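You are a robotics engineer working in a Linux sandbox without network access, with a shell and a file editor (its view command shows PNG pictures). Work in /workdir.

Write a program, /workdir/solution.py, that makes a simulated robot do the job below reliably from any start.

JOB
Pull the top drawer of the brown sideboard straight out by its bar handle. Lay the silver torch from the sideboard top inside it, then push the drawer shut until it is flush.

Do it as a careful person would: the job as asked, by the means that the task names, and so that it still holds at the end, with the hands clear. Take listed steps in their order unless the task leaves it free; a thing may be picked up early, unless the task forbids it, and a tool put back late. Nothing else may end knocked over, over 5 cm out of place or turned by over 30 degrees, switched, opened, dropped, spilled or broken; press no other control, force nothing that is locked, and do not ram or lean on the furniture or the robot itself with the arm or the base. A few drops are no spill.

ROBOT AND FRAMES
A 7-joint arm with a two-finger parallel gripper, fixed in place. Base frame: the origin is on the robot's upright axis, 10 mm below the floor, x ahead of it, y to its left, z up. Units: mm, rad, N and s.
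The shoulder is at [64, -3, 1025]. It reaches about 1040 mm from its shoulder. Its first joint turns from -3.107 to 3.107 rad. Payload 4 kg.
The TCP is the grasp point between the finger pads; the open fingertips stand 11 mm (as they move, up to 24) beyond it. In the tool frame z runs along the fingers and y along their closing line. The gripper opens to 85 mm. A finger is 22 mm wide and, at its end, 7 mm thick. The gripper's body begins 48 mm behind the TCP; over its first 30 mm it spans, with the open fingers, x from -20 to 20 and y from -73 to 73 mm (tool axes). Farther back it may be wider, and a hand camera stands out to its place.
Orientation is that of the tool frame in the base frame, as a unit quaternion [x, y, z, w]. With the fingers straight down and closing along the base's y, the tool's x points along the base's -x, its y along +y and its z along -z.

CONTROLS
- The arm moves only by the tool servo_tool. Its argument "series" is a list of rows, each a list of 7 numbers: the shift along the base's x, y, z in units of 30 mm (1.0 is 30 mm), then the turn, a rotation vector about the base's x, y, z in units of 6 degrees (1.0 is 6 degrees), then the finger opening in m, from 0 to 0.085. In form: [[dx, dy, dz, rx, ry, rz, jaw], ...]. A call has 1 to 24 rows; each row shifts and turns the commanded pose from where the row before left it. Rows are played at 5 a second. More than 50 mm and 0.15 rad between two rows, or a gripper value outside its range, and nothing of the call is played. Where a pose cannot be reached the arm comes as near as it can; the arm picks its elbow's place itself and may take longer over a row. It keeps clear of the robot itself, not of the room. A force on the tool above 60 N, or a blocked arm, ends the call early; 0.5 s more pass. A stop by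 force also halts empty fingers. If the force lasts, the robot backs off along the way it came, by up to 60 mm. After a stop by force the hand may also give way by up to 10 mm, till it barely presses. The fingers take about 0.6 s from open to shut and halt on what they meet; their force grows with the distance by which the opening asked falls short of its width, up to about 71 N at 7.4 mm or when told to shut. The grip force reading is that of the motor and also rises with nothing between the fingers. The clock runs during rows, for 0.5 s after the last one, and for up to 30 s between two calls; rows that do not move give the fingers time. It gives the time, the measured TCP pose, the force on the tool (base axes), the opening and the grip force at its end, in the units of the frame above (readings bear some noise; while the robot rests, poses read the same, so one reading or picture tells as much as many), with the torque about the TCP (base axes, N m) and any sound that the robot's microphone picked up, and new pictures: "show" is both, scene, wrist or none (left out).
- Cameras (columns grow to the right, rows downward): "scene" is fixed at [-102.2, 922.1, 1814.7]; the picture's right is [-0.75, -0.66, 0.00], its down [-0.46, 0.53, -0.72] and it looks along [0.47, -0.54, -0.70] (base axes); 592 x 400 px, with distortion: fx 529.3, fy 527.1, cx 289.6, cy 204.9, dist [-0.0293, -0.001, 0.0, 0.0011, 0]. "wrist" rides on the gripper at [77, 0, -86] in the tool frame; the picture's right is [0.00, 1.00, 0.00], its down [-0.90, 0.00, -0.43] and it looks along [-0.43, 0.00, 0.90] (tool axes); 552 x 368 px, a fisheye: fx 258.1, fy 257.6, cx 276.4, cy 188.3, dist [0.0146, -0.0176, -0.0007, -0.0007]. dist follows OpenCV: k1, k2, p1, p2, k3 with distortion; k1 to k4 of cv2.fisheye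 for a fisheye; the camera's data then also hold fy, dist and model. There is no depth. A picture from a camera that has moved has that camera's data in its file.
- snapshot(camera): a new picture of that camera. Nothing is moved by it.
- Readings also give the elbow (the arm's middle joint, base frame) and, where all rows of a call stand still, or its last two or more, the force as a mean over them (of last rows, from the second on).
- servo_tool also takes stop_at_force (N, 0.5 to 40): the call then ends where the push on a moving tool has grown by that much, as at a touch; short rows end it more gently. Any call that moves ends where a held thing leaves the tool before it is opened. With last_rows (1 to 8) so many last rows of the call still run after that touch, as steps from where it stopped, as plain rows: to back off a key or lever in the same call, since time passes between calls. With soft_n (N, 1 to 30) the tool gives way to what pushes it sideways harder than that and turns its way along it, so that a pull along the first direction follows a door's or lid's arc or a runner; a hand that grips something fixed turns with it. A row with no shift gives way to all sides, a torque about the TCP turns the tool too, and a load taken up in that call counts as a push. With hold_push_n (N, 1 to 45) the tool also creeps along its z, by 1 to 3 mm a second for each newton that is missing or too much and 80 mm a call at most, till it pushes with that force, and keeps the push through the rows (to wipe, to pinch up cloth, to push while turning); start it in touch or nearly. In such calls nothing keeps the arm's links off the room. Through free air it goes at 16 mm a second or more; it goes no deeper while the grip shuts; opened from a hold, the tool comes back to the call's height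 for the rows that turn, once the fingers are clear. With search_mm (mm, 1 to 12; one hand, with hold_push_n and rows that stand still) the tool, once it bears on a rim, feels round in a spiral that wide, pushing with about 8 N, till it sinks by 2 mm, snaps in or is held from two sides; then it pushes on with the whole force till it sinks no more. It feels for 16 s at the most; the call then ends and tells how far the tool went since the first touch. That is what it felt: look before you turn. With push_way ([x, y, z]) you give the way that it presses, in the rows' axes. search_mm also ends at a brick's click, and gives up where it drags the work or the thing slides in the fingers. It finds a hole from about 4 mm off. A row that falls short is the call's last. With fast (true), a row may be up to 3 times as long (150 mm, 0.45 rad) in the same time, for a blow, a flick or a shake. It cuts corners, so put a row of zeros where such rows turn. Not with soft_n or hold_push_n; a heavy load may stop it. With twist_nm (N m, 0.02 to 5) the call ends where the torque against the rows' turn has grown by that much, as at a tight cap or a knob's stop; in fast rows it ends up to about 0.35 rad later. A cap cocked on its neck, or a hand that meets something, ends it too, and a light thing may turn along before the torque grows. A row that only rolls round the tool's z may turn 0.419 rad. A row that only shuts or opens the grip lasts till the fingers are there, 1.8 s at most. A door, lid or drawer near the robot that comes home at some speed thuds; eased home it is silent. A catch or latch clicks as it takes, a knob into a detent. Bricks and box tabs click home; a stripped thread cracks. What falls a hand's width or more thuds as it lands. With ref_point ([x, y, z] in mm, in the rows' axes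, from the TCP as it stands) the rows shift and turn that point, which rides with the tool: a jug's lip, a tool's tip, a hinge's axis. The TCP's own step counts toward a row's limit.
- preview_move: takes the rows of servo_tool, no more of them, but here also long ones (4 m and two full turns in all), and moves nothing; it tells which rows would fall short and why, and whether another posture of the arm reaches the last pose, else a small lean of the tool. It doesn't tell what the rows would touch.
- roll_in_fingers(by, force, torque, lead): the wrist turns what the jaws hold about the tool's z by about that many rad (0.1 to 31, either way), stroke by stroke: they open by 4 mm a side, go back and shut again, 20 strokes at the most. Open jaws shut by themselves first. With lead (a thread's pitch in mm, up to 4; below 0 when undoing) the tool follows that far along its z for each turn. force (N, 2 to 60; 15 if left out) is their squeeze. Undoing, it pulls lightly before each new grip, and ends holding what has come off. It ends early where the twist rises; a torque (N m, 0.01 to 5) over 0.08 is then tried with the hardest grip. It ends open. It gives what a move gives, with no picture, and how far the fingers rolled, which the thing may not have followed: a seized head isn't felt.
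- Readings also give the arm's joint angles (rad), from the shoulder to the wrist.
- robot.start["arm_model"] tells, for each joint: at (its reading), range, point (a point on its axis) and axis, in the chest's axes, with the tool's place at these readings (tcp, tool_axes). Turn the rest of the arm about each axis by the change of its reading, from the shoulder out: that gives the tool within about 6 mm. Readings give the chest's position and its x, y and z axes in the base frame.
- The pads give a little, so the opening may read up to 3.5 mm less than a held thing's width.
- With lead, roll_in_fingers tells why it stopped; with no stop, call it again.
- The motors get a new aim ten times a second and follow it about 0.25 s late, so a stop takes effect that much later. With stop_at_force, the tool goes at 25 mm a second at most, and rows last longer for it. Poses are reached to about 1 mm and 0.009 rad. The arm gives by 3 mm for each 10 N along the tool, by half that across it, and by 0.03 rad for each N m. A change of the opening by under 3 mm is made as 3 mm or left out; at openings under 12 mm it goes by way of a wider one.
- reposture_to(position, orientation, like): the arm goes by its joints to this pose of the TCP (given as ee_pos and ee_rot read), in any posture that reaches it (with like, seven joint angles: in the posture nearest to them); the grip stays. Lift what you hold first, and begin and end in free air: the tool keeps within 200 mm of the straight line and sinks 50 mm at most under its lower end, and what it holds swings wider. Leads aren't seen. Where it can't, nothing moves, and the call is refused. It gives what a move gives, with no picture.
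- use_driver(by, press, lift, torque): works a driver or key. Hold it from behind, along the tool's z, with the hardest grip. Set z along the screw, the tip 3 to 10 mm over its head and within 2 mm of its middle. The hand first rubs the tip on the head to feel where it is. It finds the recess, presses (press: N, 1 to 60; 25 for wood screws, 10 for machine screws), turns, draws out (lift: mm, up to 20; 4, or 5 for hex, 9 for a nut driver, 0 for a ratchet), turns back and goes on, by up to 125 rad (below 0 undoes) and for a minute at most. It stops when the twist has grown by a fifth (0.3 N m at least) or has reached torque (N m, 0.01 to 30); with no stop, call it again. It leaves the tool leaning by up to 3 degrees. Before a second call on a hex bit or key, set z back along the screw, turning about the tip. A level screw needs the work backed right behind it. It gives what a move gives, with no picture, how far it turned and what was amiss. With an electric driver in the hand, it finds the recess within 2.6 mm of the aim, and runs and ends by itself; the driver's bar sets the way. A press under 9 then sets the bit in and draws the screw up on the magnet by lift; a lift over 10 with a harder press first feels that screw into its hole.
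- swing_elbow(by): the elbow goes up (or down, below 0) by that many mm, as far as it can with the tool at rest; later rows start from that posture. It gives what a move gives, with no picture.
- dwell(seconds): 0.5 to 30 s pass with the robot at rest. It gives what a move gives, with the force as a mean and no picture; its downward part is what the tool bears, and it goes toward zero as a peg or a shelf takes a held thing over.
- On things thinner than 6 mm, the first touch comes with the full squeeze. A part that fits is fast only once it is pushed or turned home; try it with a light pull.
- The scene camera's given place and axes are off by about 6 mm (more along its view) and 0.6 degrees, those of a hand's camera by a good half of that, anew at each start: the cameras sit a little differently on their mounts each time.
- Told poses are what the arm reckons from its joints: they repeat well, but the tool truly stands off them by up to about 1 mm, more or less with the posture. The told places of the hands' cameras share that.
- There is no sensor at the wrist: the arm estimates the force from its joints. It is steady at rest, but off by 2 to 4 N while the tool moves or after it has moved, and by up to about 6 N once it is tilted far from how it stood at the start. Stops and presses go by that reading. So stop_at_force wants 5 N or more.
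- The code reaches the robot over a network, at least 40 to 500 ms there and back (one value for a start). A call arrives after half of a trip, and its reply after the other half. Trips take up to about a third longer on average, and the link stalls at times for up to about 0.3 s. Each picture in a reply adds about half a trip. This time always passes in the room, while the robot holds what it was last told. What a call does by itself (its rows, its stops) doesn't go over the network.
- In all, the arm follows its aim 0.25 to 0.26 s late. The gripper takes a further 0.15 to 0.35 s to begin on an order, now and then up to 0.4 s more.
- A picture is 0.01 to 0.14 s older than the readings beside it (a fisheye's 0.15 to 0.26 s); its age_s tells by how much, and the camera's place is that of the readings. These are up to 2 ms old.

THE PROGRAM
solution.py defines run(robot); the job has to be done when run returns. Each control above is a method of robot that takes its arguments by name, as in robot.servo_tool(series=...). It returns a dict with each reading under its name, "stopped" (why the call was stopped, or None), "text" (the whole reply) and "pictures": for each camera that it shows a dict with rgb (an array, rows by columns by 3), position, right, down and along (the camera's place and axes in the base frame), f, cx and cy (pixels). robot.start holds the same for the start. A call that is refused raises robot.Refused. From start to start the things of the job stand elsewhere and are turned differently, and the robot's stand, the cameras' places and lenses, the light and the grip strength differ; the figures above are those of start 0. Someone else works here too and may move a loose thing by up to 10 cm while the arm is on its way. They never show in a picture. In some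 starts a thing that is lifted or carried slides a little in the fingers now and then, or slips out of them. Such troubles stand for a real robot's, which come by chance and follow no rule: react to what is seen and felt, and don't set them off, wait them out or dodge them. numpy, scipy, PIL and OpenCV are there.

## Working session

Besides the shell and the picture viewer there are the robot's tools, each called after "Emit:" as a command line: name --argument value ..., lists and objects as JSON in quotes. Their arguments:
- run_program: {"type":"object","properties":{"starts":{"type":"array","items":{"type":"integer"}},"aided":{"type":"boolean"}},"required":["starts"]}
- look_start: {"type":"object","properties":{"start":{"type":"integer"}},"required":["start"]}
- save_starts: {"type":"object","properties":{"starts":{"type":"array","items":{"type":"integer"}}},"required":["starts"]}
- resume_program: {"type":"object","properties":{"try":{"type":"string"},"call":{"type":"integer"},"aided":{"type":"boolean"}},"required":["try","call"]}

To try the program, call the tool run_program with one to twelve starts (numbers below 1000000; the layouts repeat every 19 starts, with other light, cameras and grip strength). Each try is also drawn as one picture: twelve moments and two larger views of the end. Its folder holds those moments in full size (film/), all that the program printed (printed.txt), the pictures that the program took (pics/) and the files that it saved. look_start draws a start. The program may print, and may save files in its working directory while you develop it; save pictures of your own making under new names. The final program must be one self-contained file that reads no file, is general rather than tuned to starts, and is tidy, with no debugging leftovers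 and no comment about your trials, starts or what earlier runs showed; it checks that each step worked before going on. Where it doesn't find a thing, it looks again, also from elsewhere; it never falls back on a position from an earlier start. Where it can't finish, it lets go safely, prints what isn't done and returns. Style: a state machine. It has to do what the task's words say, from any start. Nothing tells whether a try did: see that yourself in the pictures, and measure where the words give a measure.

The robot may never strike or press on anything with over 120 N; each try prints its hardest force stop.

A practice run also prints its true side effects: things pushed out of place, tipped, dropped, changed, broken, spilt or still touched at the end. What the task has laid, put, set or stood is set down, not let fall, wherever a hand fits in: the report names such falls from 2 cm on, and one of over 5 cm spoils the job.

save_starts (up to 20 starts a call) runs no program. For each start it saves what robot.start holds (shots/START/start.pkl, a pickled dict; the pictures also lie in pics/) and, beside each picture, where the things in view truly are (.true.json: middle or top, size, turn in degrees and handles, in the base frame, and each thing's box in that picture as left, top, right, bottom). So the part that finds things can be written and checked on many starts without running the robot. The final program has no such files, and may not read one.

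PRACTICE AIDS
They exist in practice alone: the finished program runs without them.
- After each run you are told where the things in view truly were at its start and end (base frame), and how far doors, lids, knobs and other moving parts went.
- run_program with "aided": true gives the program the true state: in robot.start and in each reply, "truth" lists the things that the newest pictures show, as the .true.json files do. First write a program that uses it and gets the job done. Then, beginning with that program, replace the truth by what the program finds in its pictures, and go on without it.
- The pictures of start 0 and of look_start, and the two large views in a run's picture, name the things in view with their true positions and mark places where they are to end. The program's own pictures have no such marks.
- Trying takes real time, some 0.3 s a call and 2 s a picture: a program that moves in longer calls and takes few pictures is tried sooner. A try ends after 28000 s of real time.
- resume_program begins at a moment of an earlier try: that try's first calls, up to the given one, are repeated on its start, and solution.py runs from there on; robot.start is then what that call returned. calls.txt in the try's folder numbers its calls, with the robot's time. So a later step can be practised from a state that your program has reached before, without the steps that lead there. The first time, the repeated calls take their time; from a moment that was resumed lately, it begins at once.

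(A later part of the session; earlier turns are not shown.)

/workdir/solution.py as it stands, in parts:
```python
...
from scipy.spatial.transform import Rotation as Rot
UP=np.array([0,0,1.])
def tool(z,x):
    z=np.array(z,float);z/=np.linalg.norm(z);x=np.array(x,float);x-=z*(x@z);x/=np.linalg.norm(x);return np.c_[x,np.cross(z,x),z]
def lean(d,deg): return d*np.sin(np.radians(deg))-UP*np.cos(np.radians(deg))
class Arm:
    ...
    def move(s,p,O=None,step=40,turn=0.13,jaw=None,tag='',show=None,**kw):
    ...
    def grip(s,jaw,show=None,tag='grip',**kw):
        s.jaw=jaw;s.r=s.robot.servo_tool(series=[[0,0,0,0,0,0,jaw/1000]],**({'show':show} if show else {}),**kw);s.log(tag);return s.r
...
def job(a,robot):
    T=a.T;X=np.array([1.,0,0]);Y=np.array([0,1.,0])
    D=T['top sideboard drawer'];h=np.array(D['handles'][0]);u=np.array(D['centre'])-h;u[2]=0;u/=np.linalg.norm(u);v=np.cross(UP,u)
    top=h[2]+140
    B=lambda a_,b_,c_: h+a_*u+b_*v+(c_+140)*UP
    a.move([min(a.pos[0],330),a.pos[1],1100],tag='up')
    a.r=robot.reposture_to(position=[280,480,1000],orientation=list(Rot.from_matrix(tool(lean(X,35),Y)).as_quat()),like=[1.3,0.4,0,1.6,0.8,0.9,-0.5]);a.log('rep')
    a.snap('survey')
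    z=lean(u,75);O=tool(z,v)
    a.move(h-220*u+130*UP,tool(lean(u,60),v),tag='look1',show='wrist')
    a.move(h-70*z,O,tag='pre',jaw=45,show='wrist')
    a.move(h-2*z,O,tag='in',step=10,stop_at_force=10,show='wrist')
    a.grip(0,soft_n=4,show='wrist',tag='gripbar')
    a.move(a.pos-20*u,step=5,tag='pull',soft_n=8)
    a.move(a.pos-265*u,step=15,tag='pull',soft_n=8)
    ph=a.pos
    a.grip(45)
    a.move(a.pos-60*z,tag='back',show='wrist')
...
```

View /workdir/pics/m.png

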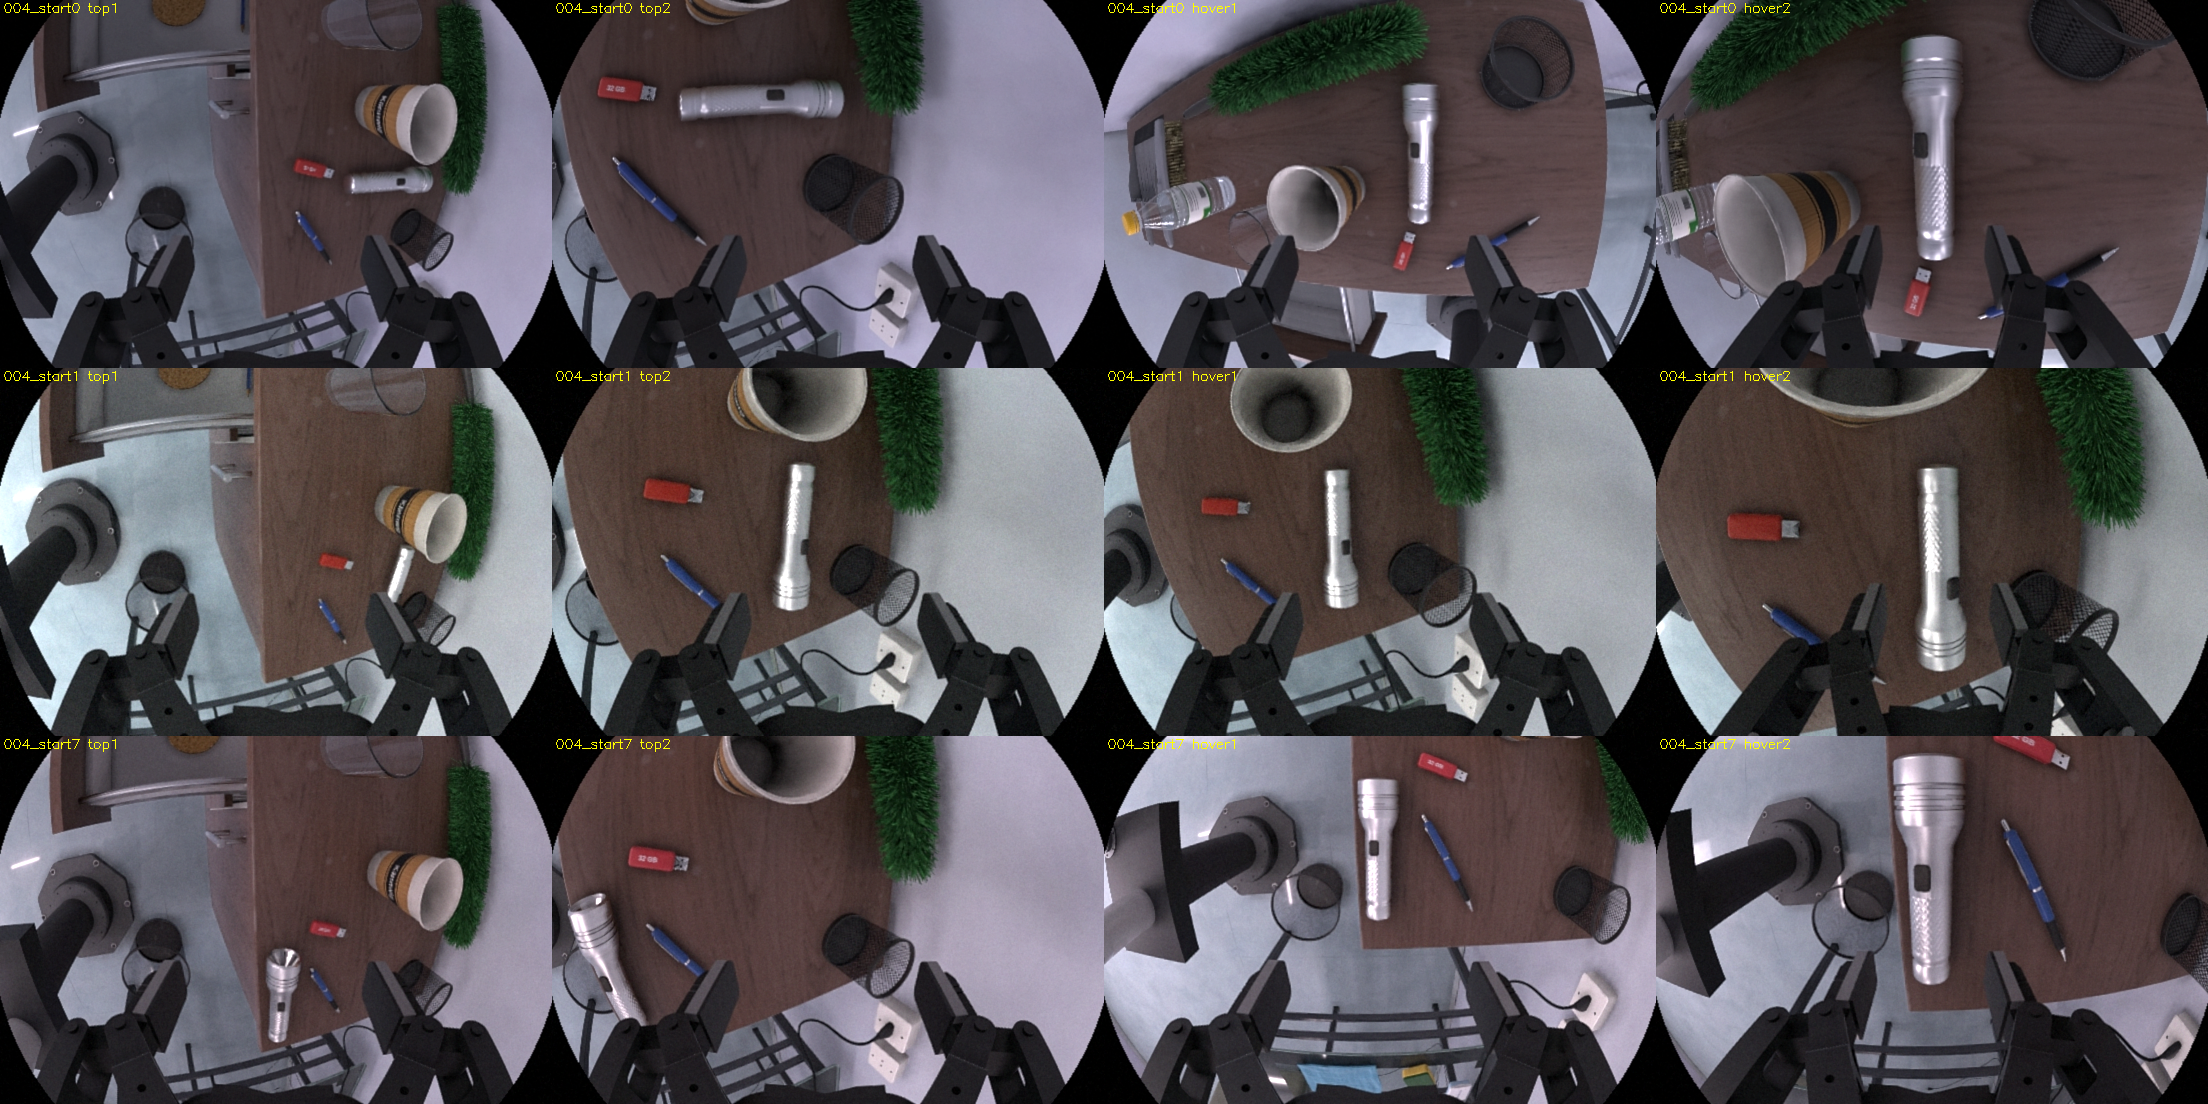

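```bash
cd /workdir; python3 - <<'E'
s=open('solution.py').read()
i=s.index("    z=lean(u,75);O=tool(z,v)\n    a.move(h-220")
s=s[:i]+'''    z=lean(u,60);O=tool(z,v)
    a.move(h-220*u+130*UP,O,tag='look1',show='wrist')
    a.move(h-130*u-30*v+20*UP,tool(lean(u,80),v),tag='look2',show='wrist')
    a.move(h-70*z,O,tag='pre',jaw=40,show='wrist')
    a.move(h-4*z,O,tag='in',step=10,stop_at_force=10,show='wrist')
    a.grip(0,soft_n=4,tag='gripbar');p0=a.pos
    a.move(a.pos-30*u,step=5,tag='pull',soft_n=8)
    for k in range(4):
        left=290-(p0-a.pos)@u
        if left<10: break
        a.move(a.pos-left*u,step=12,tag='pull',soft_n=8)
    ph=a.pos
    a.grip(40)
    a.move(a.pos-70*z,tag='back')
    a.move(ph-70*z,tag='back',show='wrist')
    Ov=tool(lean(u,25),u)
    def view(tag,uu,vv,H): a.move(B(uu,vv,H)-Ov@np.array([77,0,-86.]),Ov,tag=tag,show='wrist',jaw=85)
    a.move(a.pos+220*UP,tool(lean(u,45),v),tag='up',jaw=85)
    view('drawer1',-130,80,260)
    view('drawer2',-130,-80,260)
    view('top1',90,-250,340)
    view('top2',90,-540,340)
    c=np.array(T['torch']['handles'][0])-h
    view('top3',min(c@u+20,880-h[0]),c@v,300)
    view('top4',c@u-60,c@v+40,240+40)
    view('x',-130,-80,280)
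    a.move(ph-70*z+220*UP,tool(lean(u,45),v),tag='out',jaw=40)
    a.move(ph-70*z,O,tag='pre2',show='wrist')
    a.move(ph,O,tag='in2',step=10,stop_at_force=10)
    a.grip(0,soft_n=4)
    for k in range(4):
        left=(p0-a.pos)@u-25
        if left<10: break
        a.move(a.pos+left*u,step=12,tag='push',soft_n=8)
    for k in range(3):
        a.move(a.pos+40*u,step=3,tag='push',stop_at_force=20)
        print('left',(p0-a.pos)@u,a.r['text'].split('\\n')[0])
        if (p0-a.pos)@u<1: break
    a.grip(40)
    a.move(a.pos-70*z,tag='back2')
    a.move(h-220*u+130*UP,O,tag='end',show='wrist')
'''
open('solution.py','w').write(s)
E
```

```text
(no output)
```

Emit:
run_program --starts '[0,1,2,3,4,5,6]' --aided true

```text
start 0: the program ran to its end; ended at 77 s after 30 calls; force stops 0; side effects: none; picture: runs/005_start0/film.png
truly, at the start (base frame, mm): top sideboard drawer middle [790.0, 440.0, 640.0], slid to 0.0 (shut 0.0, open 308.0); torch middle [841.0, 97.0, 832.0], turned -7.0 degrees; pen middle [718.0, 11.0, 815.0], turned -62.0 degrees; usb stick middle [712.0, 131.0, 814.0], turned -22.0 degrees
truly, at the end (base frame, mm): top sideboard drawer middle [790.0, 440.0, 640.0], slid to 0.0 (shut 0.0, open 308.0); torch middle [841.0, 97.0, 832.0], turned -7.0 degrees; tumbler middle [758.0, 321.0, 856.0], turned -92.0 degrees; water bottle middle [813.0, 460.0, 916.0], turned -92.0 degrees; usb stick middle [712.0, 131.0, 814.0], turned -22.0 degrees
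truly, parts that move: top sideboard drawer slides from 0 (shut) to 308 (open) mm: 0 at the start, 0 to 289.4 on the way, 0 at the end; middle sideboard drawer slides from 0 (shut) to 308 (open) mm: 0 at the start, 0 to 0 on the way, 0 at the end
7.1 [458.9, 531.4, 959.1] F [-2.2, -1.4, -0.5] T [0.31, -0.22, 0.07] 85.2 0.1 [1.122, 0.778, 0.044, 1.061, 0.396, 1.136, -1.264] None []
drawer2 39.1 [454.1, 371.6, 959.2] F [-2.2, 1.2, 0.4] T [-0.05, -0.05, -0.17] 85.2 0.2 [1.009, 0.466, 0.075, 1.642, 0.445, 0.834, -1.251] None []
top1 41.9 [667.7, 194.2, 1039.4] F [-1.2, -0.9, 0.5] T [0.33, 0.11, -0.06] 85.2 0.0 [0.398, 0.524, 0.009, 1.269, 0.209, 0.96, -0.515] None []
top2 44.8 [657.7, -95.6, 1039.5] F [-1.4, 1.2, -0.7] T [-0.12, -0.08, -0.21] 85.2 0.1 [-0.241, 0.428, -0.072, 1.429, -0.044, 0.853, 0.169] None []
top3 47.4 [804.0, 100.1, 998.8] F [-1.8, -0.6, -1.0] T [0.25, -0.21, -0.05] 85.2 0.0 [0.176, 0.826, 0.024, 0.845, 0.079, 1.045, -0.223] None []
top4 49.1 [725.7, 142.1, 980.2] F [-0.4, 0.3, 0.4] T [0.03, 0.08, -0.06] 85.2 0.0 [0.295, 0.653, 0.056, 1.237, 0.122, 0.836, -0.356] None []
x 52.2 [454.2, 371.7, 979.2] F [-0.4, -1.0, 0.3] T [0.29, 0.06, 0.08] 85.2 0.0 [1.08, 0.442, 0.182, 1.616, 0.365, 0.864, -1.166] None []
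out 55.6 [265.5, 457.9, 926.7] F [-2.4, -0.4, -1.4] T [0.13, -0.08, 0.06] 39.6 0.0 [1.583, 0.62, -0.021, 1.738, 0.939, 1.093, -0.656] None []
pre2 57.8 [266.2, 456.7, 707.7] F [-3.2, -0.4, -0.4] T [0.21, -0.04, 0.11] 39.6 0.1 [1.785, 1.222, 0.131, 1.682, 1.185, 0.993, -1.26] None []
in2 61.5 [327.3, 455.6, 671.6] F [-4.2, -1.4, 1.0] T [0.21, 0.15, 0.24] 39.6 0.1 [1.705, 1.318, 0.199, 1.648, 1.285, 0.902, -1.309] None []
grip 63.0 [327.1, 455.8, 671.8] F [-3.5, -1.9, 1.2] T [0.57, 0.2, 0.64] 11.6 70.0 [1.705, 1.316, 0.197, 1.648, 1.285, 0.902, -1.306] None []
push 68.2 [590.2, 446.6, 671.5] F [-8.1, 0.7, -0.2] T [-0.56, -0.03, -0.24] 11.6 70.7 [1.297, 1.389, 0.426, 1.464, 1.684, 0.586, -1.328] None []
push 71.8 [616.7, 445.7, 671.2] F [-5.8, -0.7, -0.8] T [0.19, 0.06, 0.61] 11.6 70.2 [1.246, 1.398, 0.433, 1.419, 1.709, 0.56, -1.309] stopped in row 14: the force on the tool changed by as much as was asked; the commanded pose now lies on the row's line, as far along as the tool got ['heard: click']
    ERR [-13.5   0.5  -0.3] 
left -0.3926966664329518 time_s: 71.8
grip 73.2 [617.1, 445.3, 671.6] F [-3.5, -0.9, -1.3] T [0.22, -0.06, 0.0] 40.0 0.0 [1.248, 1.403, 0.433, 1.414, 1.698, 0.571, -1.312] None []
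back2 74.3 [556.3, 447.1, 707.2] F [-3.5, -0.5, -2.0] T [0.11, -0.08, -0.08] 40.0 0.1 [1.354, 1.295, 0.405, 1.576, 1.679, 0.627, -1.342] None []
end 76.4 [400.8, 453.5, 799.6] F [-3.0, -0.6, -0.5] T [0.24, 0.07, 0.19] 40.0 0.2 [1.593, 1.025, 0.276, 1.777, 1.347, 0.838, -1.117] None []

start 1: the program ran to its end; ended at 73 s after 30 calls; force stops 0; side effects: none; picture: runs/005_start1/film.png
truly, at the start (base frame, mm): top sideboard drawer middle [725.0, 574.0, 623.0], slid to 0.0 (shut 0.0, open 308.0); torch middle [861.0, 156.0, 814.0], turned -94.0 degrees
truly, at the end (base frame, mm): top sideboard drawer middle [725.0, 574.0, 623.0], slid to 0.0 (shut 0.0, open 308.0); torch middle [861.0, 156.0, 814.0], turned -94.0 degrees; tumbler middle [711.0, 451.0, 838.0], turned -84.0 degrees; water bottle middle [745.0, 596.0, 898.0], turned -84.0 degrees
truly, parts that move: top sideboard drawer slides from 0 (shut) to 308 (open) mm: 0 at the start, 0 to 289 on the way, 0 at the end; middle sideboard drawer slides from 0 (shut) to 308 (open) mm: 0 at the start, 0 to 0 on the way, 0 at the end
.8] T [0.15, -0.18, 0.12] 85.1 0.0 [1.655, 0.707, -0.096, 1.635, 0.984, 1.122, -0.649] None []
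drawer1 35.6 [384.1, 617.6, 941.2] F [-1.3, -0.1, -1.7] T [0.14, -0.35, 0.19] 85.1 0.1 [1.264, 0.892, 0.016, 0.895, 0.415, 1.199, -1.265] None []
drawer2 37.6 [402.2, 456.6, 941.6] F [0.6, 1.5, -0.5] T [-0.11, 0.06, 0.15] 85.1 0.0 [1.154, 0.552, 0.047, 1.557, 0.468, 0.846, -1.29] None []
top1 40.2 [640.3, 312.0, 1021.6] F [-0.7, 2.1, -1.2] T [-0.15, -0.11, 0.03] 85.1 0.2 [0.557, 0.595, -0.044, 1.204, 0.265, 0.972, -0.586] None []
top2 42.8 [672.9, 24.9, 1021.4] F [-0.5, 0.7, -1.2] T [-0.16, 0.01, -0.1] 85.1 0.1 [-0.077, 0.463, -0.147, 1.438, 0.044, 0.81, 0.052] None []
top3 45.2 [847.9, 177.9, 982.0] F [-0.3, 1.3, -1.7] T [-0.02, -0.29, 0.0] 85.1 0.0 [0.225, 1.051, -0.084, 0.435, 0.14, 1.225, -0.162] None []
top4 46.9 [765.0, 208.0, 961.7] F [-1.4, 0.5, 0.4] T [-0.12, 0.0, 0.16] 85.1 0.1 [0.291, 0.801, -0.065, 1.014, 0.169, 0.904, -0.288] None []
x 50.1 [401.9, 457.7, 961.5] F [0.0, 1.0, -0.7] T [0.01, -0.02, 0.01] 85.1 0.1 [1.197, 0.532, 0.119, 1.52, 0.393, 0.888, -1.211] None []
out 53.3 [205.7, 515.3, 908.0] F [-0.9, 0.9, -1.0] T [-0.01, -0.25, 0.0] 40.0 0.0 [1.681, 0.702, -0.049, 1.639, 0.956, 1.094, -0.625] None []
pre2 55.5 [205.3, 514.7, 689.1] F [-0.1, -0.7, -2.6] T [0.2, -0.5, 0.34] 40.0 0.0 [1.892, 1.286, 0.124, 1.553, 1.189, 1.018, -1.201] None []
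in2 58.9 [265.4, 522.5, 652.5] F [-1.7, -1.1, -2.0] T [0.04, -0.28, 0.33] 40.0 0.1 [1.805, 1.374, 0.178, 1.504, 1.265, 0.93, -1.216] None []
grip 60.3 [265.7, 522.7, 653.4] F [-0.5, -1.2, 0.4] T [0.35, -0.24, 0.43] 11.5 35.6 [1.805, 1.37, 0.178, 1.506, 1.265, 0.93, -1.216] None []
push 65.2 [520.1, 551.2, 653.3] F [-9.5, -2.1, 4.8] T [-0.15, 0.01, -0.25] 11.2 35.5 [1.391, 1.438, 0.332, 1.258, 1.45, 0.667, -1.023] None []
    ERR [-7.9 -1.  -0.1] 
push 68.6 [553.3, 554.9, 653.3] F [-22.9, -9.1, 7.1] T [0.05, -0.31, 0.04] 11.2 35.5 [1.33, 1.456, 0.333, 1.185, 1.445, 0.642, -0.956] None ['heard: click']
    ERR [-6.5 -0.8  0. ] 
left -0.44218466761190595 time_s: 68.6
grip 70.2 [553.3, 554.8, 653.1] F [-4.1, -1.2, -0.8] T [0.11, -0.36, 0.13] 40.0 0.1 [1.33, 1.454, 0.333, 1.189, 1.445, 0.642, -0.958] None []
back2 71.3 [506.0, 547.2, 688.6] F [-1.3, -0.1, -1.4] T [0.05, -0.31, 0.04] 40.0 0.0 [1.424, 1.356, 0.337, 1.349, 1.456, 0.672, -1.028] None []
    ERR [12.9 -0.8  0.5] 
end 73.3 [337.7, 530.5, 782.4] F [-1.6, -1.4, -1.3] T [0.24, -0.3, 0.36] 40.0 0.0 [1.693, 1.089, 0.236, 1.637, 1.306, 0.876, -1.031] None []

start 2: the program ran to its end; ended at 81 s after 30 calls; force stops 0; side effects: none; picture: runs/005_start2/film.png
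truly, at the start (base frame, mm): top sideboard drawer middle [784.0, 393.0, 623.0], slid to 0.0 (shut 0.0, open 308.0); torch middle [803.0, 35.0, 815.0], turned -12.0 degrees; usb stick middle [678.0, 81.0, 797.0], turned -27.0 degrees; pen middle [673.0, -40.0, 797.0], turned -67.0 degrees; paper cup middle [777.0, 149.0, 849.0], turned -97.0 degrees; tumbler middle [742.0, 277.0, 838.0], turned -97.0 degrees
truly, at the end (base frame, mm): top sideboard drawer middle [784.0, 393.0, 623.0], slid to 0.0 (shut 0.0, open 308.0); torch middle [803.0, 35.0, 815.0], turned -12.0 degrees; tumbler middle [742.0, 277.0, 838.0], turned -97.0 degrees; water bottle middle [808.0, 410.0, 899.0], turned -97.0 degrees
truly, parts that move: top sideboard drawer slides from 0 (shut) to 308 (open) mm: 0 at the start, 0 to 289.8 on the way, 0 at the end; middle sideboard drawer slides from 0 (shut) to 308 (open) mm: 0 at the start, 0 to 0 on the way, 0 at the end
1 41.1 [462.8, 511.8, 942.3] F [0.2, 0.1, -0.3] T [0.04, -0.02, -0.03] 85.0 0.1 [1.124, 0.782, 0.075, 1.112, 0.389, 1.117, -1.344] None []
drawer2 43.3 [442.9, 352.2, 942.8] F [1.2, 0.1, -0.9] T [-0.01, 0.19, -0.19] 85.0 0.1 [1.044, 0.459, 0.117, 1.717, 0.459, 0.799, -1.36] None []
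top1 46.1 [641.9, 158.0, 1022.2] F [1.8, -1.2, -0.4] T [0.04, 0.32, 0.02] 85.0 0.1 [0.401, 0.456, 0.058, 1.442, 0.225, 0.862, -0.586] None []
top2 48.9 [607.7, -129.8, 1022.5] F [0.6, -1.9, -1.6] T [0.25, 0.04, 0.05] 85.0 0.2 [-0.286, 0.346, -0.021, 1.606, -0.086, 0.763, 0.202] None []
top3 51.3 [767.0, 40.7, 982.3] F [1.8, -2.1, 0.6] T [0.3, 0.26, 0.01] 85.0 0.0 [0.127, 0.71, 0.07, 1.121, 0.051, 0.881, -0.227] None []
top4 53.0 [691.3, 89.8, 963.0] F [1.8, -0.8, -0.2] T [0.15, 0.22, -0.13] 85.0 0.1 [0.272, 0.571, 0.113, 1.447, 0.103, 0.709, -0.372] None []
x 56.2 [443.9, 353.0, 962.0] F [0.8, -2.6, 0.1] T [0.4, 0.1, 0.01] 85.0 0.0 [1.145, 0.445, 0.257, 1.677, 0.36, 0.845, -1.255] None []
out 59.6 [262.8, 454.0, 910.7] F [1.5, -0.3, 1.5] T [0.12, 0.44, -0.12] 40.3 0.0 [1.611, 0.668, 0.023, 1.696, 0.871, 1.115, -0.686] None []
pre2 61.9 [262.9, 454.3, 688.6] F [1.2, -1.0, -0.7] T [0.05, 0.0, -0.07] 40.3 0.1 [1.805, 1.286, 0.166, 1.585, 1.056, 1.016, -1.21] None []
in2 65.5 [323.6, 447.7, 654.1] F [0.3, -0.8, -0.1] T [0.02, 0.11, -0.01] 40.3 0.1 [1.721, 1.363, 0.223, 1.571, 1.138, 0.908, -1.239] None []
grip 66.9 [323.3, 447.7, 654.4] F [0.9, -2.0, 0.0] T [0.69, 0.0, 0.53] 11.5 63.6 [1.721, 1.361, 0.225, 1.574, 1.14, 0.906, -1.243] None []
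push 72.2 [581.8, 415.6, 654.4] F [-4.6, -1.8, 1.3] T [0.31, 0.08, 0.89] 11.5 64.0 [1.372, 1.443, 0.552, 1.553, 1.772, 0.489, -1.593] None []
    ERR [-4.5 -1.   0. ] 
push 76.0 [611.5, 411.9, 654.1] F [-1.4, -1.5, -0.4] T [0.5, 0.06, 0.82] 11.5 63.5 [1.307, 1.447, 0.555, 1.513, 1.836, 0.469, -1.604] stopped in row 14: the force on the tool changed by as much as was asked; the commanded pose now lies on the row's line, as far along as the tool got ['heard: click']
    ERR [-10.    1.   -0.3] 
left -0.5265034639832755 time_s: 76.0
grip 77.5 [611.6, 412.9, 655.1] F [-0.3, -0.9, -0.8] T [0.07, -0.11, 0.03] 40.0 0.0 [1.311, 1.454, 0.553, 1.508, 1.824, 0.485, -1.614] None []
back2 78.7 [551.8, 419.3, 689.4] F [1.1, -2.2, 0.0] T [0.26, 0.14, 0.05] 40.0 0.1 [1.431, 1.356, 0.536, 1.655, 1.763, 0.522, -1.602] None []
end 80.8 [396.2, 438.7, 783.3] F [2.6, -2.1, -0.9] T [0.17, 0.1, 0.17] 40.0 0.1 [1.634, 1.073, 0.332, 1.742, 1.203, 0.824, -1.077] None []

start 3: the program ran to its end; ended at 87 s after 30 calls; force stops 0; side effects: none; picture: runs/005_start3/film.png
truly, at the start (base frame, mm): top sideboard drawer middle [749.0, 499.0, 639.0], slid to 0.0 (shut 0.0, open 308.0); torch middle [792.0, -11.0, 831.0], turned 102.0 degrees
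truly, at the end (base frame, mm): top sideboard drawer middle [749.0, 499.0, 639.0], slid to 0.0 (shut 0.0, open 308.0); torch middle [792.0, -11.0, 831.0], turned 102.0 degrees; tumbler middle [723.0, 379.0, 854.0], turned -89.0 degrees; water bottle middle [770.0, 519.0, 915.0], turned -89.0 degrees; usb stick middle [685.0, 195.0, 817.0], turned -19.0 degrees
truly, parts that move: top sideboard drawer slides from 0 (shut) to 308 (open) mm: 0 at the start, 0 to 289.3 on the way, 0 at the end; middle sideboard drawer slides from 0 (shut) to 308 (open) mm: 0 at the start, 0 to 0 on the way, 0 at the end
 -0.654] None []
drawer1 41.1 [414.4, 573.8, 957.4] F [0.5, 0.8, -0.1] T [-0.18, 0.13, -0.17] 85.2 0.1 [1.21, 0.822, 0.035, 0.983, 0.403, 1.19, -1.299] None []
drawer2 43.8 [416.2, 413.3, 957.0] F [0.9, 0.8, 0.6] T [-0.07, -0.03, -0.14] 85.2 0.0 [1.11, 0.487, 0.065, 1.614, 0.459, 0.862, -1.311] None []
top1 47.0 [640.5, 246.6, 1038.2] F [0.5, 0.6, -0.1] T [-0.17, 0.13, -0.01] 85.2 0.0 [0.494, 0.511, 0.002, 1.295, 0.236, 0.955, -0.569] None []
top2 50.2 [644.9, -42.4, 1037.0] F [0.9, -0.4, 0.7] T [0.04, 0.05, 0.12] 85.2 0.1 [-0.148, 0.386, -0.07, 1.501, -0.026, 0.82, 0.12] None []
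top3 52.7 [783.8, -34.3, 997.0] F [-0.1, 0.3, 1.0] T [-0.04, -0.08, 0.07] 85.2 0.1 [-0.082, 0.747, -0.04, 1.004, -0.007, 0.96, 0.08] None []
top4 54.9 [702.7, 4.0, 978.2] F [0.7, -0.3, -0.2] T [-0.08, 0.08, 0.1] 85.2 0.1 [-0.017, 0.56, -0.03, 1.412, 0.014, 0.735, 0.005] None []
x 59.1 [417.1, 413.8, 976.5] F [0.3, -0.6, 0.1] T [0.33, 0.14, 0.01] 85.2 0.1 [1.152, 0.466, 0.133, 1.578, 0.394, 0.904, -1.237] None []
out 63.0 [225.4, 490.1, 925.5] F [1.0, -0.1, 0.4] T [0.02, 0.04, 0.09] 39.6 0.0 [1.637, 0.663, -0.068, 1.655, 0.935, 1.154, -0.649] None []
pre2 65.5 [226.1, 490.1, 705.4] F [0.2, 0.8, 0.4] T [0.12, -0.13, -0.02] 39.6 0.1 [1.833, 1.244, 0.091, 1.585, 1.157, 1.059, -1.197] None []
in2 69.5 [287.2, 491.5, 671.0] F [-0.1, 0.3, 0.3] T [0.03, -0.16, 0.02] 39.6 0.0 [1.749, 1.321, 0.15, 1.566, 1.246, 0.958, -1.234] None []
grip 71.3 [286.3, 491.6, 670.2] F [-0.2, -0.1, 0.5] T [0.4, -0.03, 0.16] 11.5 23.2 [1.749, 1.319, 0.15, 1.566, 1.246, 0.958, -1.236] None []
push 76.9 [549.4, 496.0, 670.3] F [-2.0, 0.2, -0.7] T [-0.11, -0.07, -0.5] 11.5 22.3 [1.332, 1.384, 0.325, 1.353, 1.471, 0.682, -1.061] None []
push 80.7 [575.9, 496.3, 670.3] F [-1.0, -0.3, -0.3] T [0.23, -0.1, -0.21] 11.5 22.4 [1.283, 1.396, 0.328, 1.299, 1.468, 0.665, -1.012] stopped in row 14: the force on the tool changed by as much as was asked; the commanded pose now lies on the row's line, as far along as the tool got ['heard: click']
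    ERR [-13.5  -0.4   0. ] 
left -0.5016865946733745 time_s: 80.7
grip 82.3 [576.9, 497.0, 671.6] F [1.0, 1.0, -0.3] T [-0.03, -0.28, -0.24] 40.0 0.0 [1.286, 1.398, 0.333, 1.3, 1.477, 0.663, -1.014] None []
back2 83.8 [515.2, 496.3, 705.8] F [1.9, 0.6, -0.9] T [0.13, -0.26, -0.14] 40.0 0.1 [1.391, 1.295, 0.311, 1.452, 1.45, 0.719, -1.051] None []
end 86.2 [359.5, 492.0, 797.5] F [1.8, 0.7, -1.0] T [0.12, -0.07, 0.06] 40.0 0.1 [1.639, 1.04, 0.211, 1.698, 1.297, 0.909, -1.051] None []

start 4: the program ran to its end; ended at 72 s after 30 calls; force stops 0; side effects: none; picture: runs/005_start4/film.png
truly, at the start (base frame, mm): top sideboard drawer middle [801.0, 427.0, 632.0], slid to 0.0 (shut 0.0, open 308.0); torch middle [772.0, -7.0, 824.0], turned -81.0 degrees
truly, at the end (base frame, mm): top sideboard drawer middle [801.0, 427.0, 632.0], slid to 0.0 (shut 0.0, open 308.0); torch middle [772.0, -7.0, 824.0], turned -81.0 degrees; tumbler middle [763.0, 309.0, 847.0], turned -94.0 degrees; water bottle middle [824.0, 445.0, 908.0], turned -94.0 degrees; usb stick middle [657.0, 77.0, 806.0], turned -24.0 degrees
truly, parts that move: top sideboard drawer slides from 0 (shut) to 308 (open) mm: 0 at the start, 0 to 288.4 on the way, 0 at the end; middle sideboard drawer slides from 0 (shut) to 308 (open) mm: 0 at the start, 0 to 0 on the way, 0 at the end
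0.951, 1.121, -0.661] None []
drawer1 35.2 [474.9, 532.5, 950.5] F [0.8, -1.3, -0.3] T [0.13, 0.14, 0.21] 85.1 0.0 [1.112, 0.827, 0.066, 0.995, 0.375, 1.168, -1.272] None []
drawer2 37.2 [461.4, 372.1, 950.8] F [0.6, -0.5, -0.6] T [0.11, 0.16, 0.23] 85.1 0.1 [1.016, 0.496, 0.099, 1.623, 0.433, 0.836, -1.274] None []
top1 39.8 [668.8, 186.6, 1030.0] F [0.6, -0.4, -0.9] T [-0.04, 0.18, -0.01] 85.1 0.1 [0.403, 0.527, 0.028, 1.293, 0.216, 0.934, -0.555] None []
top2 42.4 [646.7, -102.9, 1030.9] F [1.3, -1.7, -1.4] T [0.12, 0.2, 0.19] 85.1 0.0 [-0.244, 0.41, -0.059, 1.484, -0.038, 0.813, 0.138] None []
top3 44.4 [753.8, 16.7, 990.8] F [1.3, -0.8, -0.6] T [0.11, 0.32, 0.14] 85.1 0.1 [0.049, 0.667, 0.01, 1.175, 0.058, 0.866, -0.148] None []
top4 46.0 [676.8, 61.9, 970.1] F [1.9, -0.7, 0.1] T [0.08, 0.3, 0.09] 85.1 0.1 [0.173, 0.522, 0.045, 1.504, 0.105, 0.695, -0.281] None []
x 48.9 [462.2, 372.7, 970.3] F [1.6, -1.6, -0.4] T [0.14, 0.22, 0.01] 85.1 0.1 [1.068, 0.475, 0.18, 1.59, 0.367, 0.874, -1.201] None []
out 52.1 [279.6, 468.1, 918.2] F [0.4, -1.9, -0.4] T [0.13, 0.01, 0.18] 40.9 0.0 [1.555, 0.663, -0.016, 1.677, 0.923, 1.101, -0.639] None []
pre2 54.3 [279.7, 467.0, 698.3] F [1.9, -1.8, -0.7] T [0.01, 0.17, 0.14] 40.9 0.1 [1.751, 1.262, 0.131, 1.6, 1.159, 1.021, -1.215] None []
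in2 57.7 [340.6, 462.7, 662.6] F [1.4, -2.4, -0.4] T [0.0, 0.14, 0.37] 40.9 0.0 [1.662, 1.34, 0.187, 1.573, 1.244, 0.918, -1.25] None []
grip 59.0 [340.9, 462.7, 662.8] F [2.4, -2.4, -0.4] T [0.26, 0.14, 0.5] 11.2 51.9 [1.662, 1.339, 0.187, 1.574, 1.244, 0.916, -1.248] None []
push 64.0 [599.9, 442.5, 662.6] F [-2.3, -4.3, 2.3] T [0.16, 0.41, 0.4] 11.2 52.0 [1.241, 1.398, 0.365, 1.358, 1.477, 0.63, -1.091] None []
push 67.6 [628.4, 440.1, 662.7] F [0.8, -3.3, 1.1] T [0.16, 0.2, 0.45] 11.2 51.7 [1.19, 1.412, 0.37, 1.302, 1.477, 0.609, -1.044] stopped in row 14: the force on the tool changed by as much as was asked; the commanded pose now lies on the row's line, as far along as the tool got ['heard: click']
    ERR [-11.4   0.6   0.1] 
left -0.6516269131225041 time_s: 67.6
grip 68.7 [629.0, 441.7, 662.7] F [2.0, -2.5, 0.4] T [0.07, 0.43, 0.29] 39.9 0.0 [1.194, 1.417, 0.375, 1.299, 1.48, 0.614, -1.056] None []
back2 69.8 [568.0, 445.5, 697.8] F [2.3, -1.1, -0.5] T [-0.08, 0.08, 0.34] 39.9 0.1 [1.304, 1.312, 0.36, 1.464, 1.471, 0.658, -1.112] None []
end 71.8 [411.8, 456.5, 790.7] F [1.5, -2.2, -0.5] T [0.01, 0.03, 0.32] 39.9 0.0 [1.553, 1.056, 0.251, 1.703, 1.29, 0.871, -1.056] None []

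start 5: the program ran to its end; ended at 81 s after 30 calls; force stops 0; side effects: none; picture: runs/005_start5/film.png
truly, at the start (base frame, mm): top sideboard drawer middle [771.0, 472.0, 621.0], slid to 0.0 (shut 0.0, open 308.0); torch middle [848.0, 1.0, 813.0], turned 83.0 degrees; tumbler middle [748.0, 351.0, 836.0], turned -88.0 degrees; usb stick middle [717.0, 143.0, 795.0], turned -18.0 degrees; lid middle [792.0, 493.0, 1000.0], turned -88.0 degrees; paper cup middle [804.0, 227.0, 847.0], turned -88.0 degrees; water bottle middle [792.0, 493.0, 897.0], turned -88.0 degrees; pen middle [732.0, 23.0, 795.0], turned -58.0 degrees
truly, at the end (base frame, mm): top sideboard drawer middle [771.0, 472.0, 621.0], slid to 0.1 (shut 0.0, open 308.0); torch middle [848.0, 1.0, 813.0], turned 83.0 degrees; tumbler middle [748.0, 351.0, 836.0], turned -88.0 degrees; water bottle middle [792.0, 493.0, 897.0], turned -88.0 degrees
truly, parts that move: top sideboard drawer slides from 0 (shut) to 308 (open) mm: 0 at the start, 0 to 289 on the way, 0.1 at the end; middle sideboard drawer slides from 0 (shut) to 308 (open) mm: 0 at the start, 0 to 0 on the way, 0 at the end
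 None []
drawer1 40.3 [434.0, 538.8, 938.8] F [-1.1, -2.3, 1.2] T [0.28, -0.31, 0.33] 84.8 0.0 [1.143, 0.763, 0.0, 1.166, 0.456, 1.047, -1.3] None []
drawer2 42.5 [440.5, 378.1, 939.9] F [-1.9, -0.7, -1.3] T [0.26, -0.43, 0.16] 84.8 0.1 [1.0, 0.471, 0.03, 1.707, 0.496, 0.759, -1.26] None []
top1 45.4 [668.5, 217.2, 1019.0] F [-0.4, 0.6, 0.7] T [-0.05, -0.08, -0.03] 84.8 0.1 [0.377, 0.553, -0.068, 1.288, 0.251, 0.909, -0.501] None []
top2 48.3 [679.1, -72.3, 1020.4] F [-0.5, -0.7, 0.2] T [0.14, -0.01, 0.12] 84.8 0.1 [-0.269, 0.494, -0.178, 1.395, 0.017, 0.831, 0.164] None []
top3 50.5 [833.0, -22.5, 979.3] F [0.8, -0.5, -1.0] T [0.21, -0.02, 0.0] 84.8 0.0 [-0.08, 0.904, -0.11, 0.752, 0.066, 1.052, 0.054] None []
top4 52.4 [750.6, 13.9, 959.5] F [-0.5, -0.3, -0.6] T [0.07, -0.13, 0.03] 84.8 0.0 [-0.059, 0.691, -0.131, 1.243, 0.103, 0.777, -0.04] None []
x 56.1 [441.2, 378.8, 959.5] F [1.3, -0.3, -0.3] T [0.25, -0.09, 0.19] 84.8 0.0 [1.056, 0.445, 0.11, 1.679, 0.428, 0.794, -1.189] None []
out 59.6 [248.8, 450.6, 908.0] F [-0.5, -0.8, -0.8] T [0.23, -0.4, 0.14] 40.3 0.0 [1.595, 0.618, -0.063, 1.838, 1.026, 1.038, -0.744] None []
pre2 62.0 [249.2, 449.6, 686.9] F [-1.9, -0.2, 1.5] T [0.14, -0.18, 0.08] 40.3 0.2 [1.808, 1.26, 0.093, 1.731, 1.283, 0.993, -1.374] None []
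in2 65.8 [309.2, 452.5, 652.9] F [-0.2, -0.2, 1.0] T [-0.01, -0.08, 0.0] 40.3 0.1 [1.726, 1.344, 0.164, 1.709, 1.417, 0.895, -1.435] None []
grip 67.2 [308.9, 452.6, 652.7] F [-0.1, -2.0, 1.4] T [1.08, -0.11, 0.79] 11.5 52.0 [1.726, 1.344, 0.164, 1.709, 1.419, 0.895, -1.44] None []
push 72.5 [572.2, 463.6, 652.9] F [-3.9, -1.0, 0.7] T [0.72, -0.14, 0.73] 11.2 51.7 [1.288, 1.401, 0.358, 1.45, 1.735, 0.62, -1.318] None []
push 76.0 [597.7, 464.7, 652.7] F [-0.8, -1.6, 0.6] T [0.64, -0.25, 0.86] 11.2 51.9 [1.239, 1.412, 0.363, 1.396, 1.737, 0.595, -1.276] stopped in row 14: the force on the tool changed by as much as was asked; the commanded pose now lies on the row's line, as far along as the tool got ['heard: click']
    ERR [-14.5  -0.5  -0.2] 
left 0.6952931671927516 time_s: 76.0
grip 77.3 [598.3, 464.3, 653.3] F [-2.2, 0.6, 2.7] T [-0.15, 0.05, -0.08] 40.0 0.1 [1.241, 1.415, 0.363, 1.396, 1.737, 0.602, -1.276] None []
back2 78.5 [537.0, 462.2, 687.9] F [-0.5, -0.8, 1.8] T [0.14, -0.06, 0.11] 40.0 0.0 [1.342, 1.309, 0.333, 1.567, 1.724, 0.663, -1.326] None []
end 80.6 [381.1, 455.5, 779.9] F [1.1, 0.4, 1.6] T [0.01, 0.03, 0.12] 40.0 0.1 [1.602, 1.051, 0.225, 1.826, 1.459, 0.852, -1.227] None []

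start 6: the program ran to its end; ended at 73 s after 30 calls; force stops 0; side effects: none; picture: runs/005_start6/film.png
truly, at the start (base frame, mm): top sideboard drawer middle [716.0, 492.0, 622.0], slid to 0.0 (shut 0.0, open 308.0); torch middle [797.0, 62.0, 814.0], turned -2.0 degrees
truly, at the end (base frame, mm): top sideboard drawer middle [716.0, 492.0, 622.0], slid to -0.0 (shut 0.0, open 308.0); torch middle [797.0, 62.0, 814.0], turned -2.0 degrees; tumbler middle [693.0, 371.0, 838.0], turned -87.0 degrees; water bottle middle [737.0, 513.0, 898.0], turned -87.0 degrees
truly, parts that move: top sideboard drawer slides from 0 (shut) to 308 (open) mm: 0 at the start, 0 to 289 on the way, -0 at the end; middle sideboard drawer slides from 0 (shut) to 308 (open) mm: 0 at the start, 0 to 0 on the way, 0 at the end
.1 0.2 [1.653, 0.656, -0.145, 1.752, 0.979, 1.152, -0.775] None []
drawer1 36.2 [379.0, 556.1, 941.6] F [-0.5, 4.7, -3.4] T [-0.78, -0.2, -0.22] 85.1 0.0 [1.243, 0.752, 0.014, 1.169, 0.442, 1.094, -1.368] None []
drawer2 38.0 [386.5, 395.8, 941.3] F [-1.1, 3.4, -3.7] T [-0.55, -0.22, -0.21] 85.1 0.0 [1.147, 0.443, 0.058, 1.751, 0.513, 0.789, -1.388] None []
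top1 40.6 [614.2, 236.8, 1021.9] F [-0.3, 3.1, -4.1] T [-0.58, -0.12, -0.18] 85.1 0.0 [0.485, 0.452, -0.01, 1.447, 0.244, 0.855, -0.574] None []
top2 43.2 [628.2, -52.8, 1022.1] F [-0.4, 3.6, -3.9] T [-0.6, -0.13, -0.16] 85.1 0.0 [-0.199, 0.368, -0.091, 1.576, -0.052, 0.773, 0.201] None []
top3 45.2 [760.3, 62.0, 981.2] F [0.8, 2.1, -3.3] T [-0.59, 0.02, -0.18] 85.1 0.1 [0.086, 0.698, -0.019, 1.148, 0.044, 0.86, -0.072] None []
top4 46.8 [678.5, 97.2, 961.9] F [-1.9, 1.8, -4.9] T [-0.48, -0.47, -0.14] 85.1 0.1 [0.188, 0.539, 0.012, 1.504, 0.082, 0.667, -0.187] None []
x 50.0 [387.2, 396.3, 961.4] F [-1.5, 1.7, -4.4] T [-0.37, -0.4, -0.09] 85.1 0.1 [1.23, 0.417, 0.182, 1.719, 0.412, 0.822, -1.281] None []
out 53.2 [193.9, 468.3, 908.3] F [-2.6, 2.2, -3.9] T [-0.47, -0.57, -0.24] 39.6 0.1 [1.723, 0.649, -0.045, 1.761, 0.939, 1.107, -0.749] None []
pre2 55.3 [193.4, 467.7, 688.4] F [-1.3, 3.0, -6.5] T [-0.57, -0.65, -0.43] 39.6 0.0 [1.881, 1.272, 0.038, 1.634, 1.183, 1.089, -1.306] None []
in2 58.7 [253.7, 470.9, 654.1] F [-3.1, 2.4, -8.4] T [-0.59, -0.95, -0.37] 39.6 0.1 [1.796, 1.344, 0.101, 1.623, 1.283, 0.984, -1.342] None []
grip 59.9 [253.5, 470.9, 653.9] F [-2.9, 2.7, -8.5] T [-0.4, -0.92, -0.33] 11.5 21.3 [1.794, 1.344, 0.101, 1.623, 1.283, 0.984, -1.342] None []
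push 65.0 [514.1, 482.2, 653.6] F [-10.6, 0.2, -7.6] T [-0.42, -0.88, -0.25] 11.5 20.7 [1.384, 1.381, 0.321, 1.489, 1.634, 0.667, -1.285] None []
    ERR [-3.6 -1.1 -0.3] 
push 68.4 [545.1, 484.6, 651.9] F [-24.3, -3.1, -3.3] T [-0.53, -0.64, -0.45] 11.1 20.9 [1.326, 1.393, 0.333, 1.433, 1.651, 0.63, -1.248] None ['heard: click']
    ERR [-9.   0.5 -1.7] 
left -2.4349524087708088 time_s: 68.4
grip 70.0 [545.0, 484.8, 652.0] F [-2.9, 2.8, -7.4] T [-0.59, -0.8, -0.35] 40.0 0.0 [1.326, 1.393, 0.332, 1.435, 1.653, 0.632, -1.248] None []
back2 70.9 [498.1, 480.6, 689.2] F [-2.8, 2.4, -5.4] T [-0.52, -0.66, -0.38] 40.0 0.0 [1.412, 1.297, 0.311, 1.567, 1.625, 0.688, -1.276] None []
    ERR [13.7 -1.4  2.2] 
end 72.9 [326.4, 474.5, 782.4] F [-3.0, 3.0, -7.0] T [-0.53, -0.7, -0.38] 40.0 0.0 [1.695, 1.052, 0.183, 1.782, 1.34, 0.925, -1.171] None []
```

```bash
cd /workdir; sed -i "s/^UP=np.array(\[0,0,1.\])/UP=np.array([0,0,1.])\nimport builtins\ndef print(*a): builtins.print(*a,file=open('log.txt','a'))/" solution.py; head -6 solution.py; for s in 0 1 2 3 4 5 6; do grep '^gripbar\|^pull' runs/005_start$s/printed.txt | sed 's/T \[[^]]*\]//; s/\[[-0-9., ]*\] \(None\|stopped\)/\1/' | cut -c1-130; done
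```

```text
import numpy as np, json
from scipy.spatial.transform import Rotation as Rot
UP=np.array([0,0,1.])
import builtins
def print(*a): builtins.print(*a,file=open('log.txt','a'))
def tool(z,x):
gripbar 20.3 [616.3, 445.5, 671.8] F [-5.1, 0.8, 1.4]  11.6 71.1 None []
pull 22.3 [589.2, 446.2, 671.7] F [0.8, 1.0, -1.0]  11.6 70.2 None []
pull 27.4 [326.8, 455.1, 671.9] F [3.5, -1.4, -0.3]  11.6 70.4 None []
gripbar 19.1 [552.9, 554.5, 653.6] F [-2.0, 0.5, 0.3]  11.5 35.9 None []
pull 21.1 [529.5, 551.9, 653.6] F [11.9, 6.1, -1.5]  11.5 36.3 None []
pull 26.2 [265.3, 522.3, 653.5] F [9.6, 4.1, -1.1]  11.5 35.7 None []
gripbar 22.4 [611.1, 413.0, 654.4] F [1.1, -2.6, 0.0]  11.5 63.5 None []
pull 24.3 [584.0, 416.2, 654.5] F [7.7, 0.3, 1.0]  11.5 63.9 None []
pull 29.4 [323.2, 447.5, 654.6] F [7.6, -0.5, 0.1]  11.5 63.5 None []
gripbar 21.6 [575.4, 496.2, 670.4] F [0.8, -0.5, 0.8]  11.5 22.5 None []
pull 24.1 [548.1, 495.8, 670.5] F [6.3, 2.2, -0.8]  11.5 23.4 None []
pull 29.5 [286.0, 491.4, 670.4] F [6.0, 2.9, 0.0]  11.5 22.7 None []
gripbar 19.3 [627.8, 440.8, 663.2] F [2.2, -1.1, 1.3]  11.2 52.1 None []
pull 21.2 [601.4, 442.7, 663.1] F [8.4, 1.1, 0.1]  11.2 51.3 None []
pull 26.2 [340.3, 463.1, 663.0] F [7.6, 2.4, 0.1]  11.2 51.6 None []
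gripbar 22.3 [598.4, 464.6, 652.5] F [0.7, -1.7, 2.1]  11.5 51.5 None []
pull 24.3 [570.8, 463.6, 652.5] F [4.2, 2.9, 2.6]  11.5 52.1 None []
pull 29.4 [309.3, 452.3, 652.6] F [1.9, 3.5, 4.2]  11.5 51.9 None []
gripbar 19.7 [542.7, 483.8, 653.2] F [-3.6, 4.4, -6.2]  11.5 20.4 None []
pull 21.7 [518.4, 482.9, 653.1] F [5.4, 6.3, -7.2]  11.5 21.0 None []
pull 26.8 [254.1, 471.2, 653.6] F [4.7, 4.6, -8.0]  11.5 20.5 None []
```

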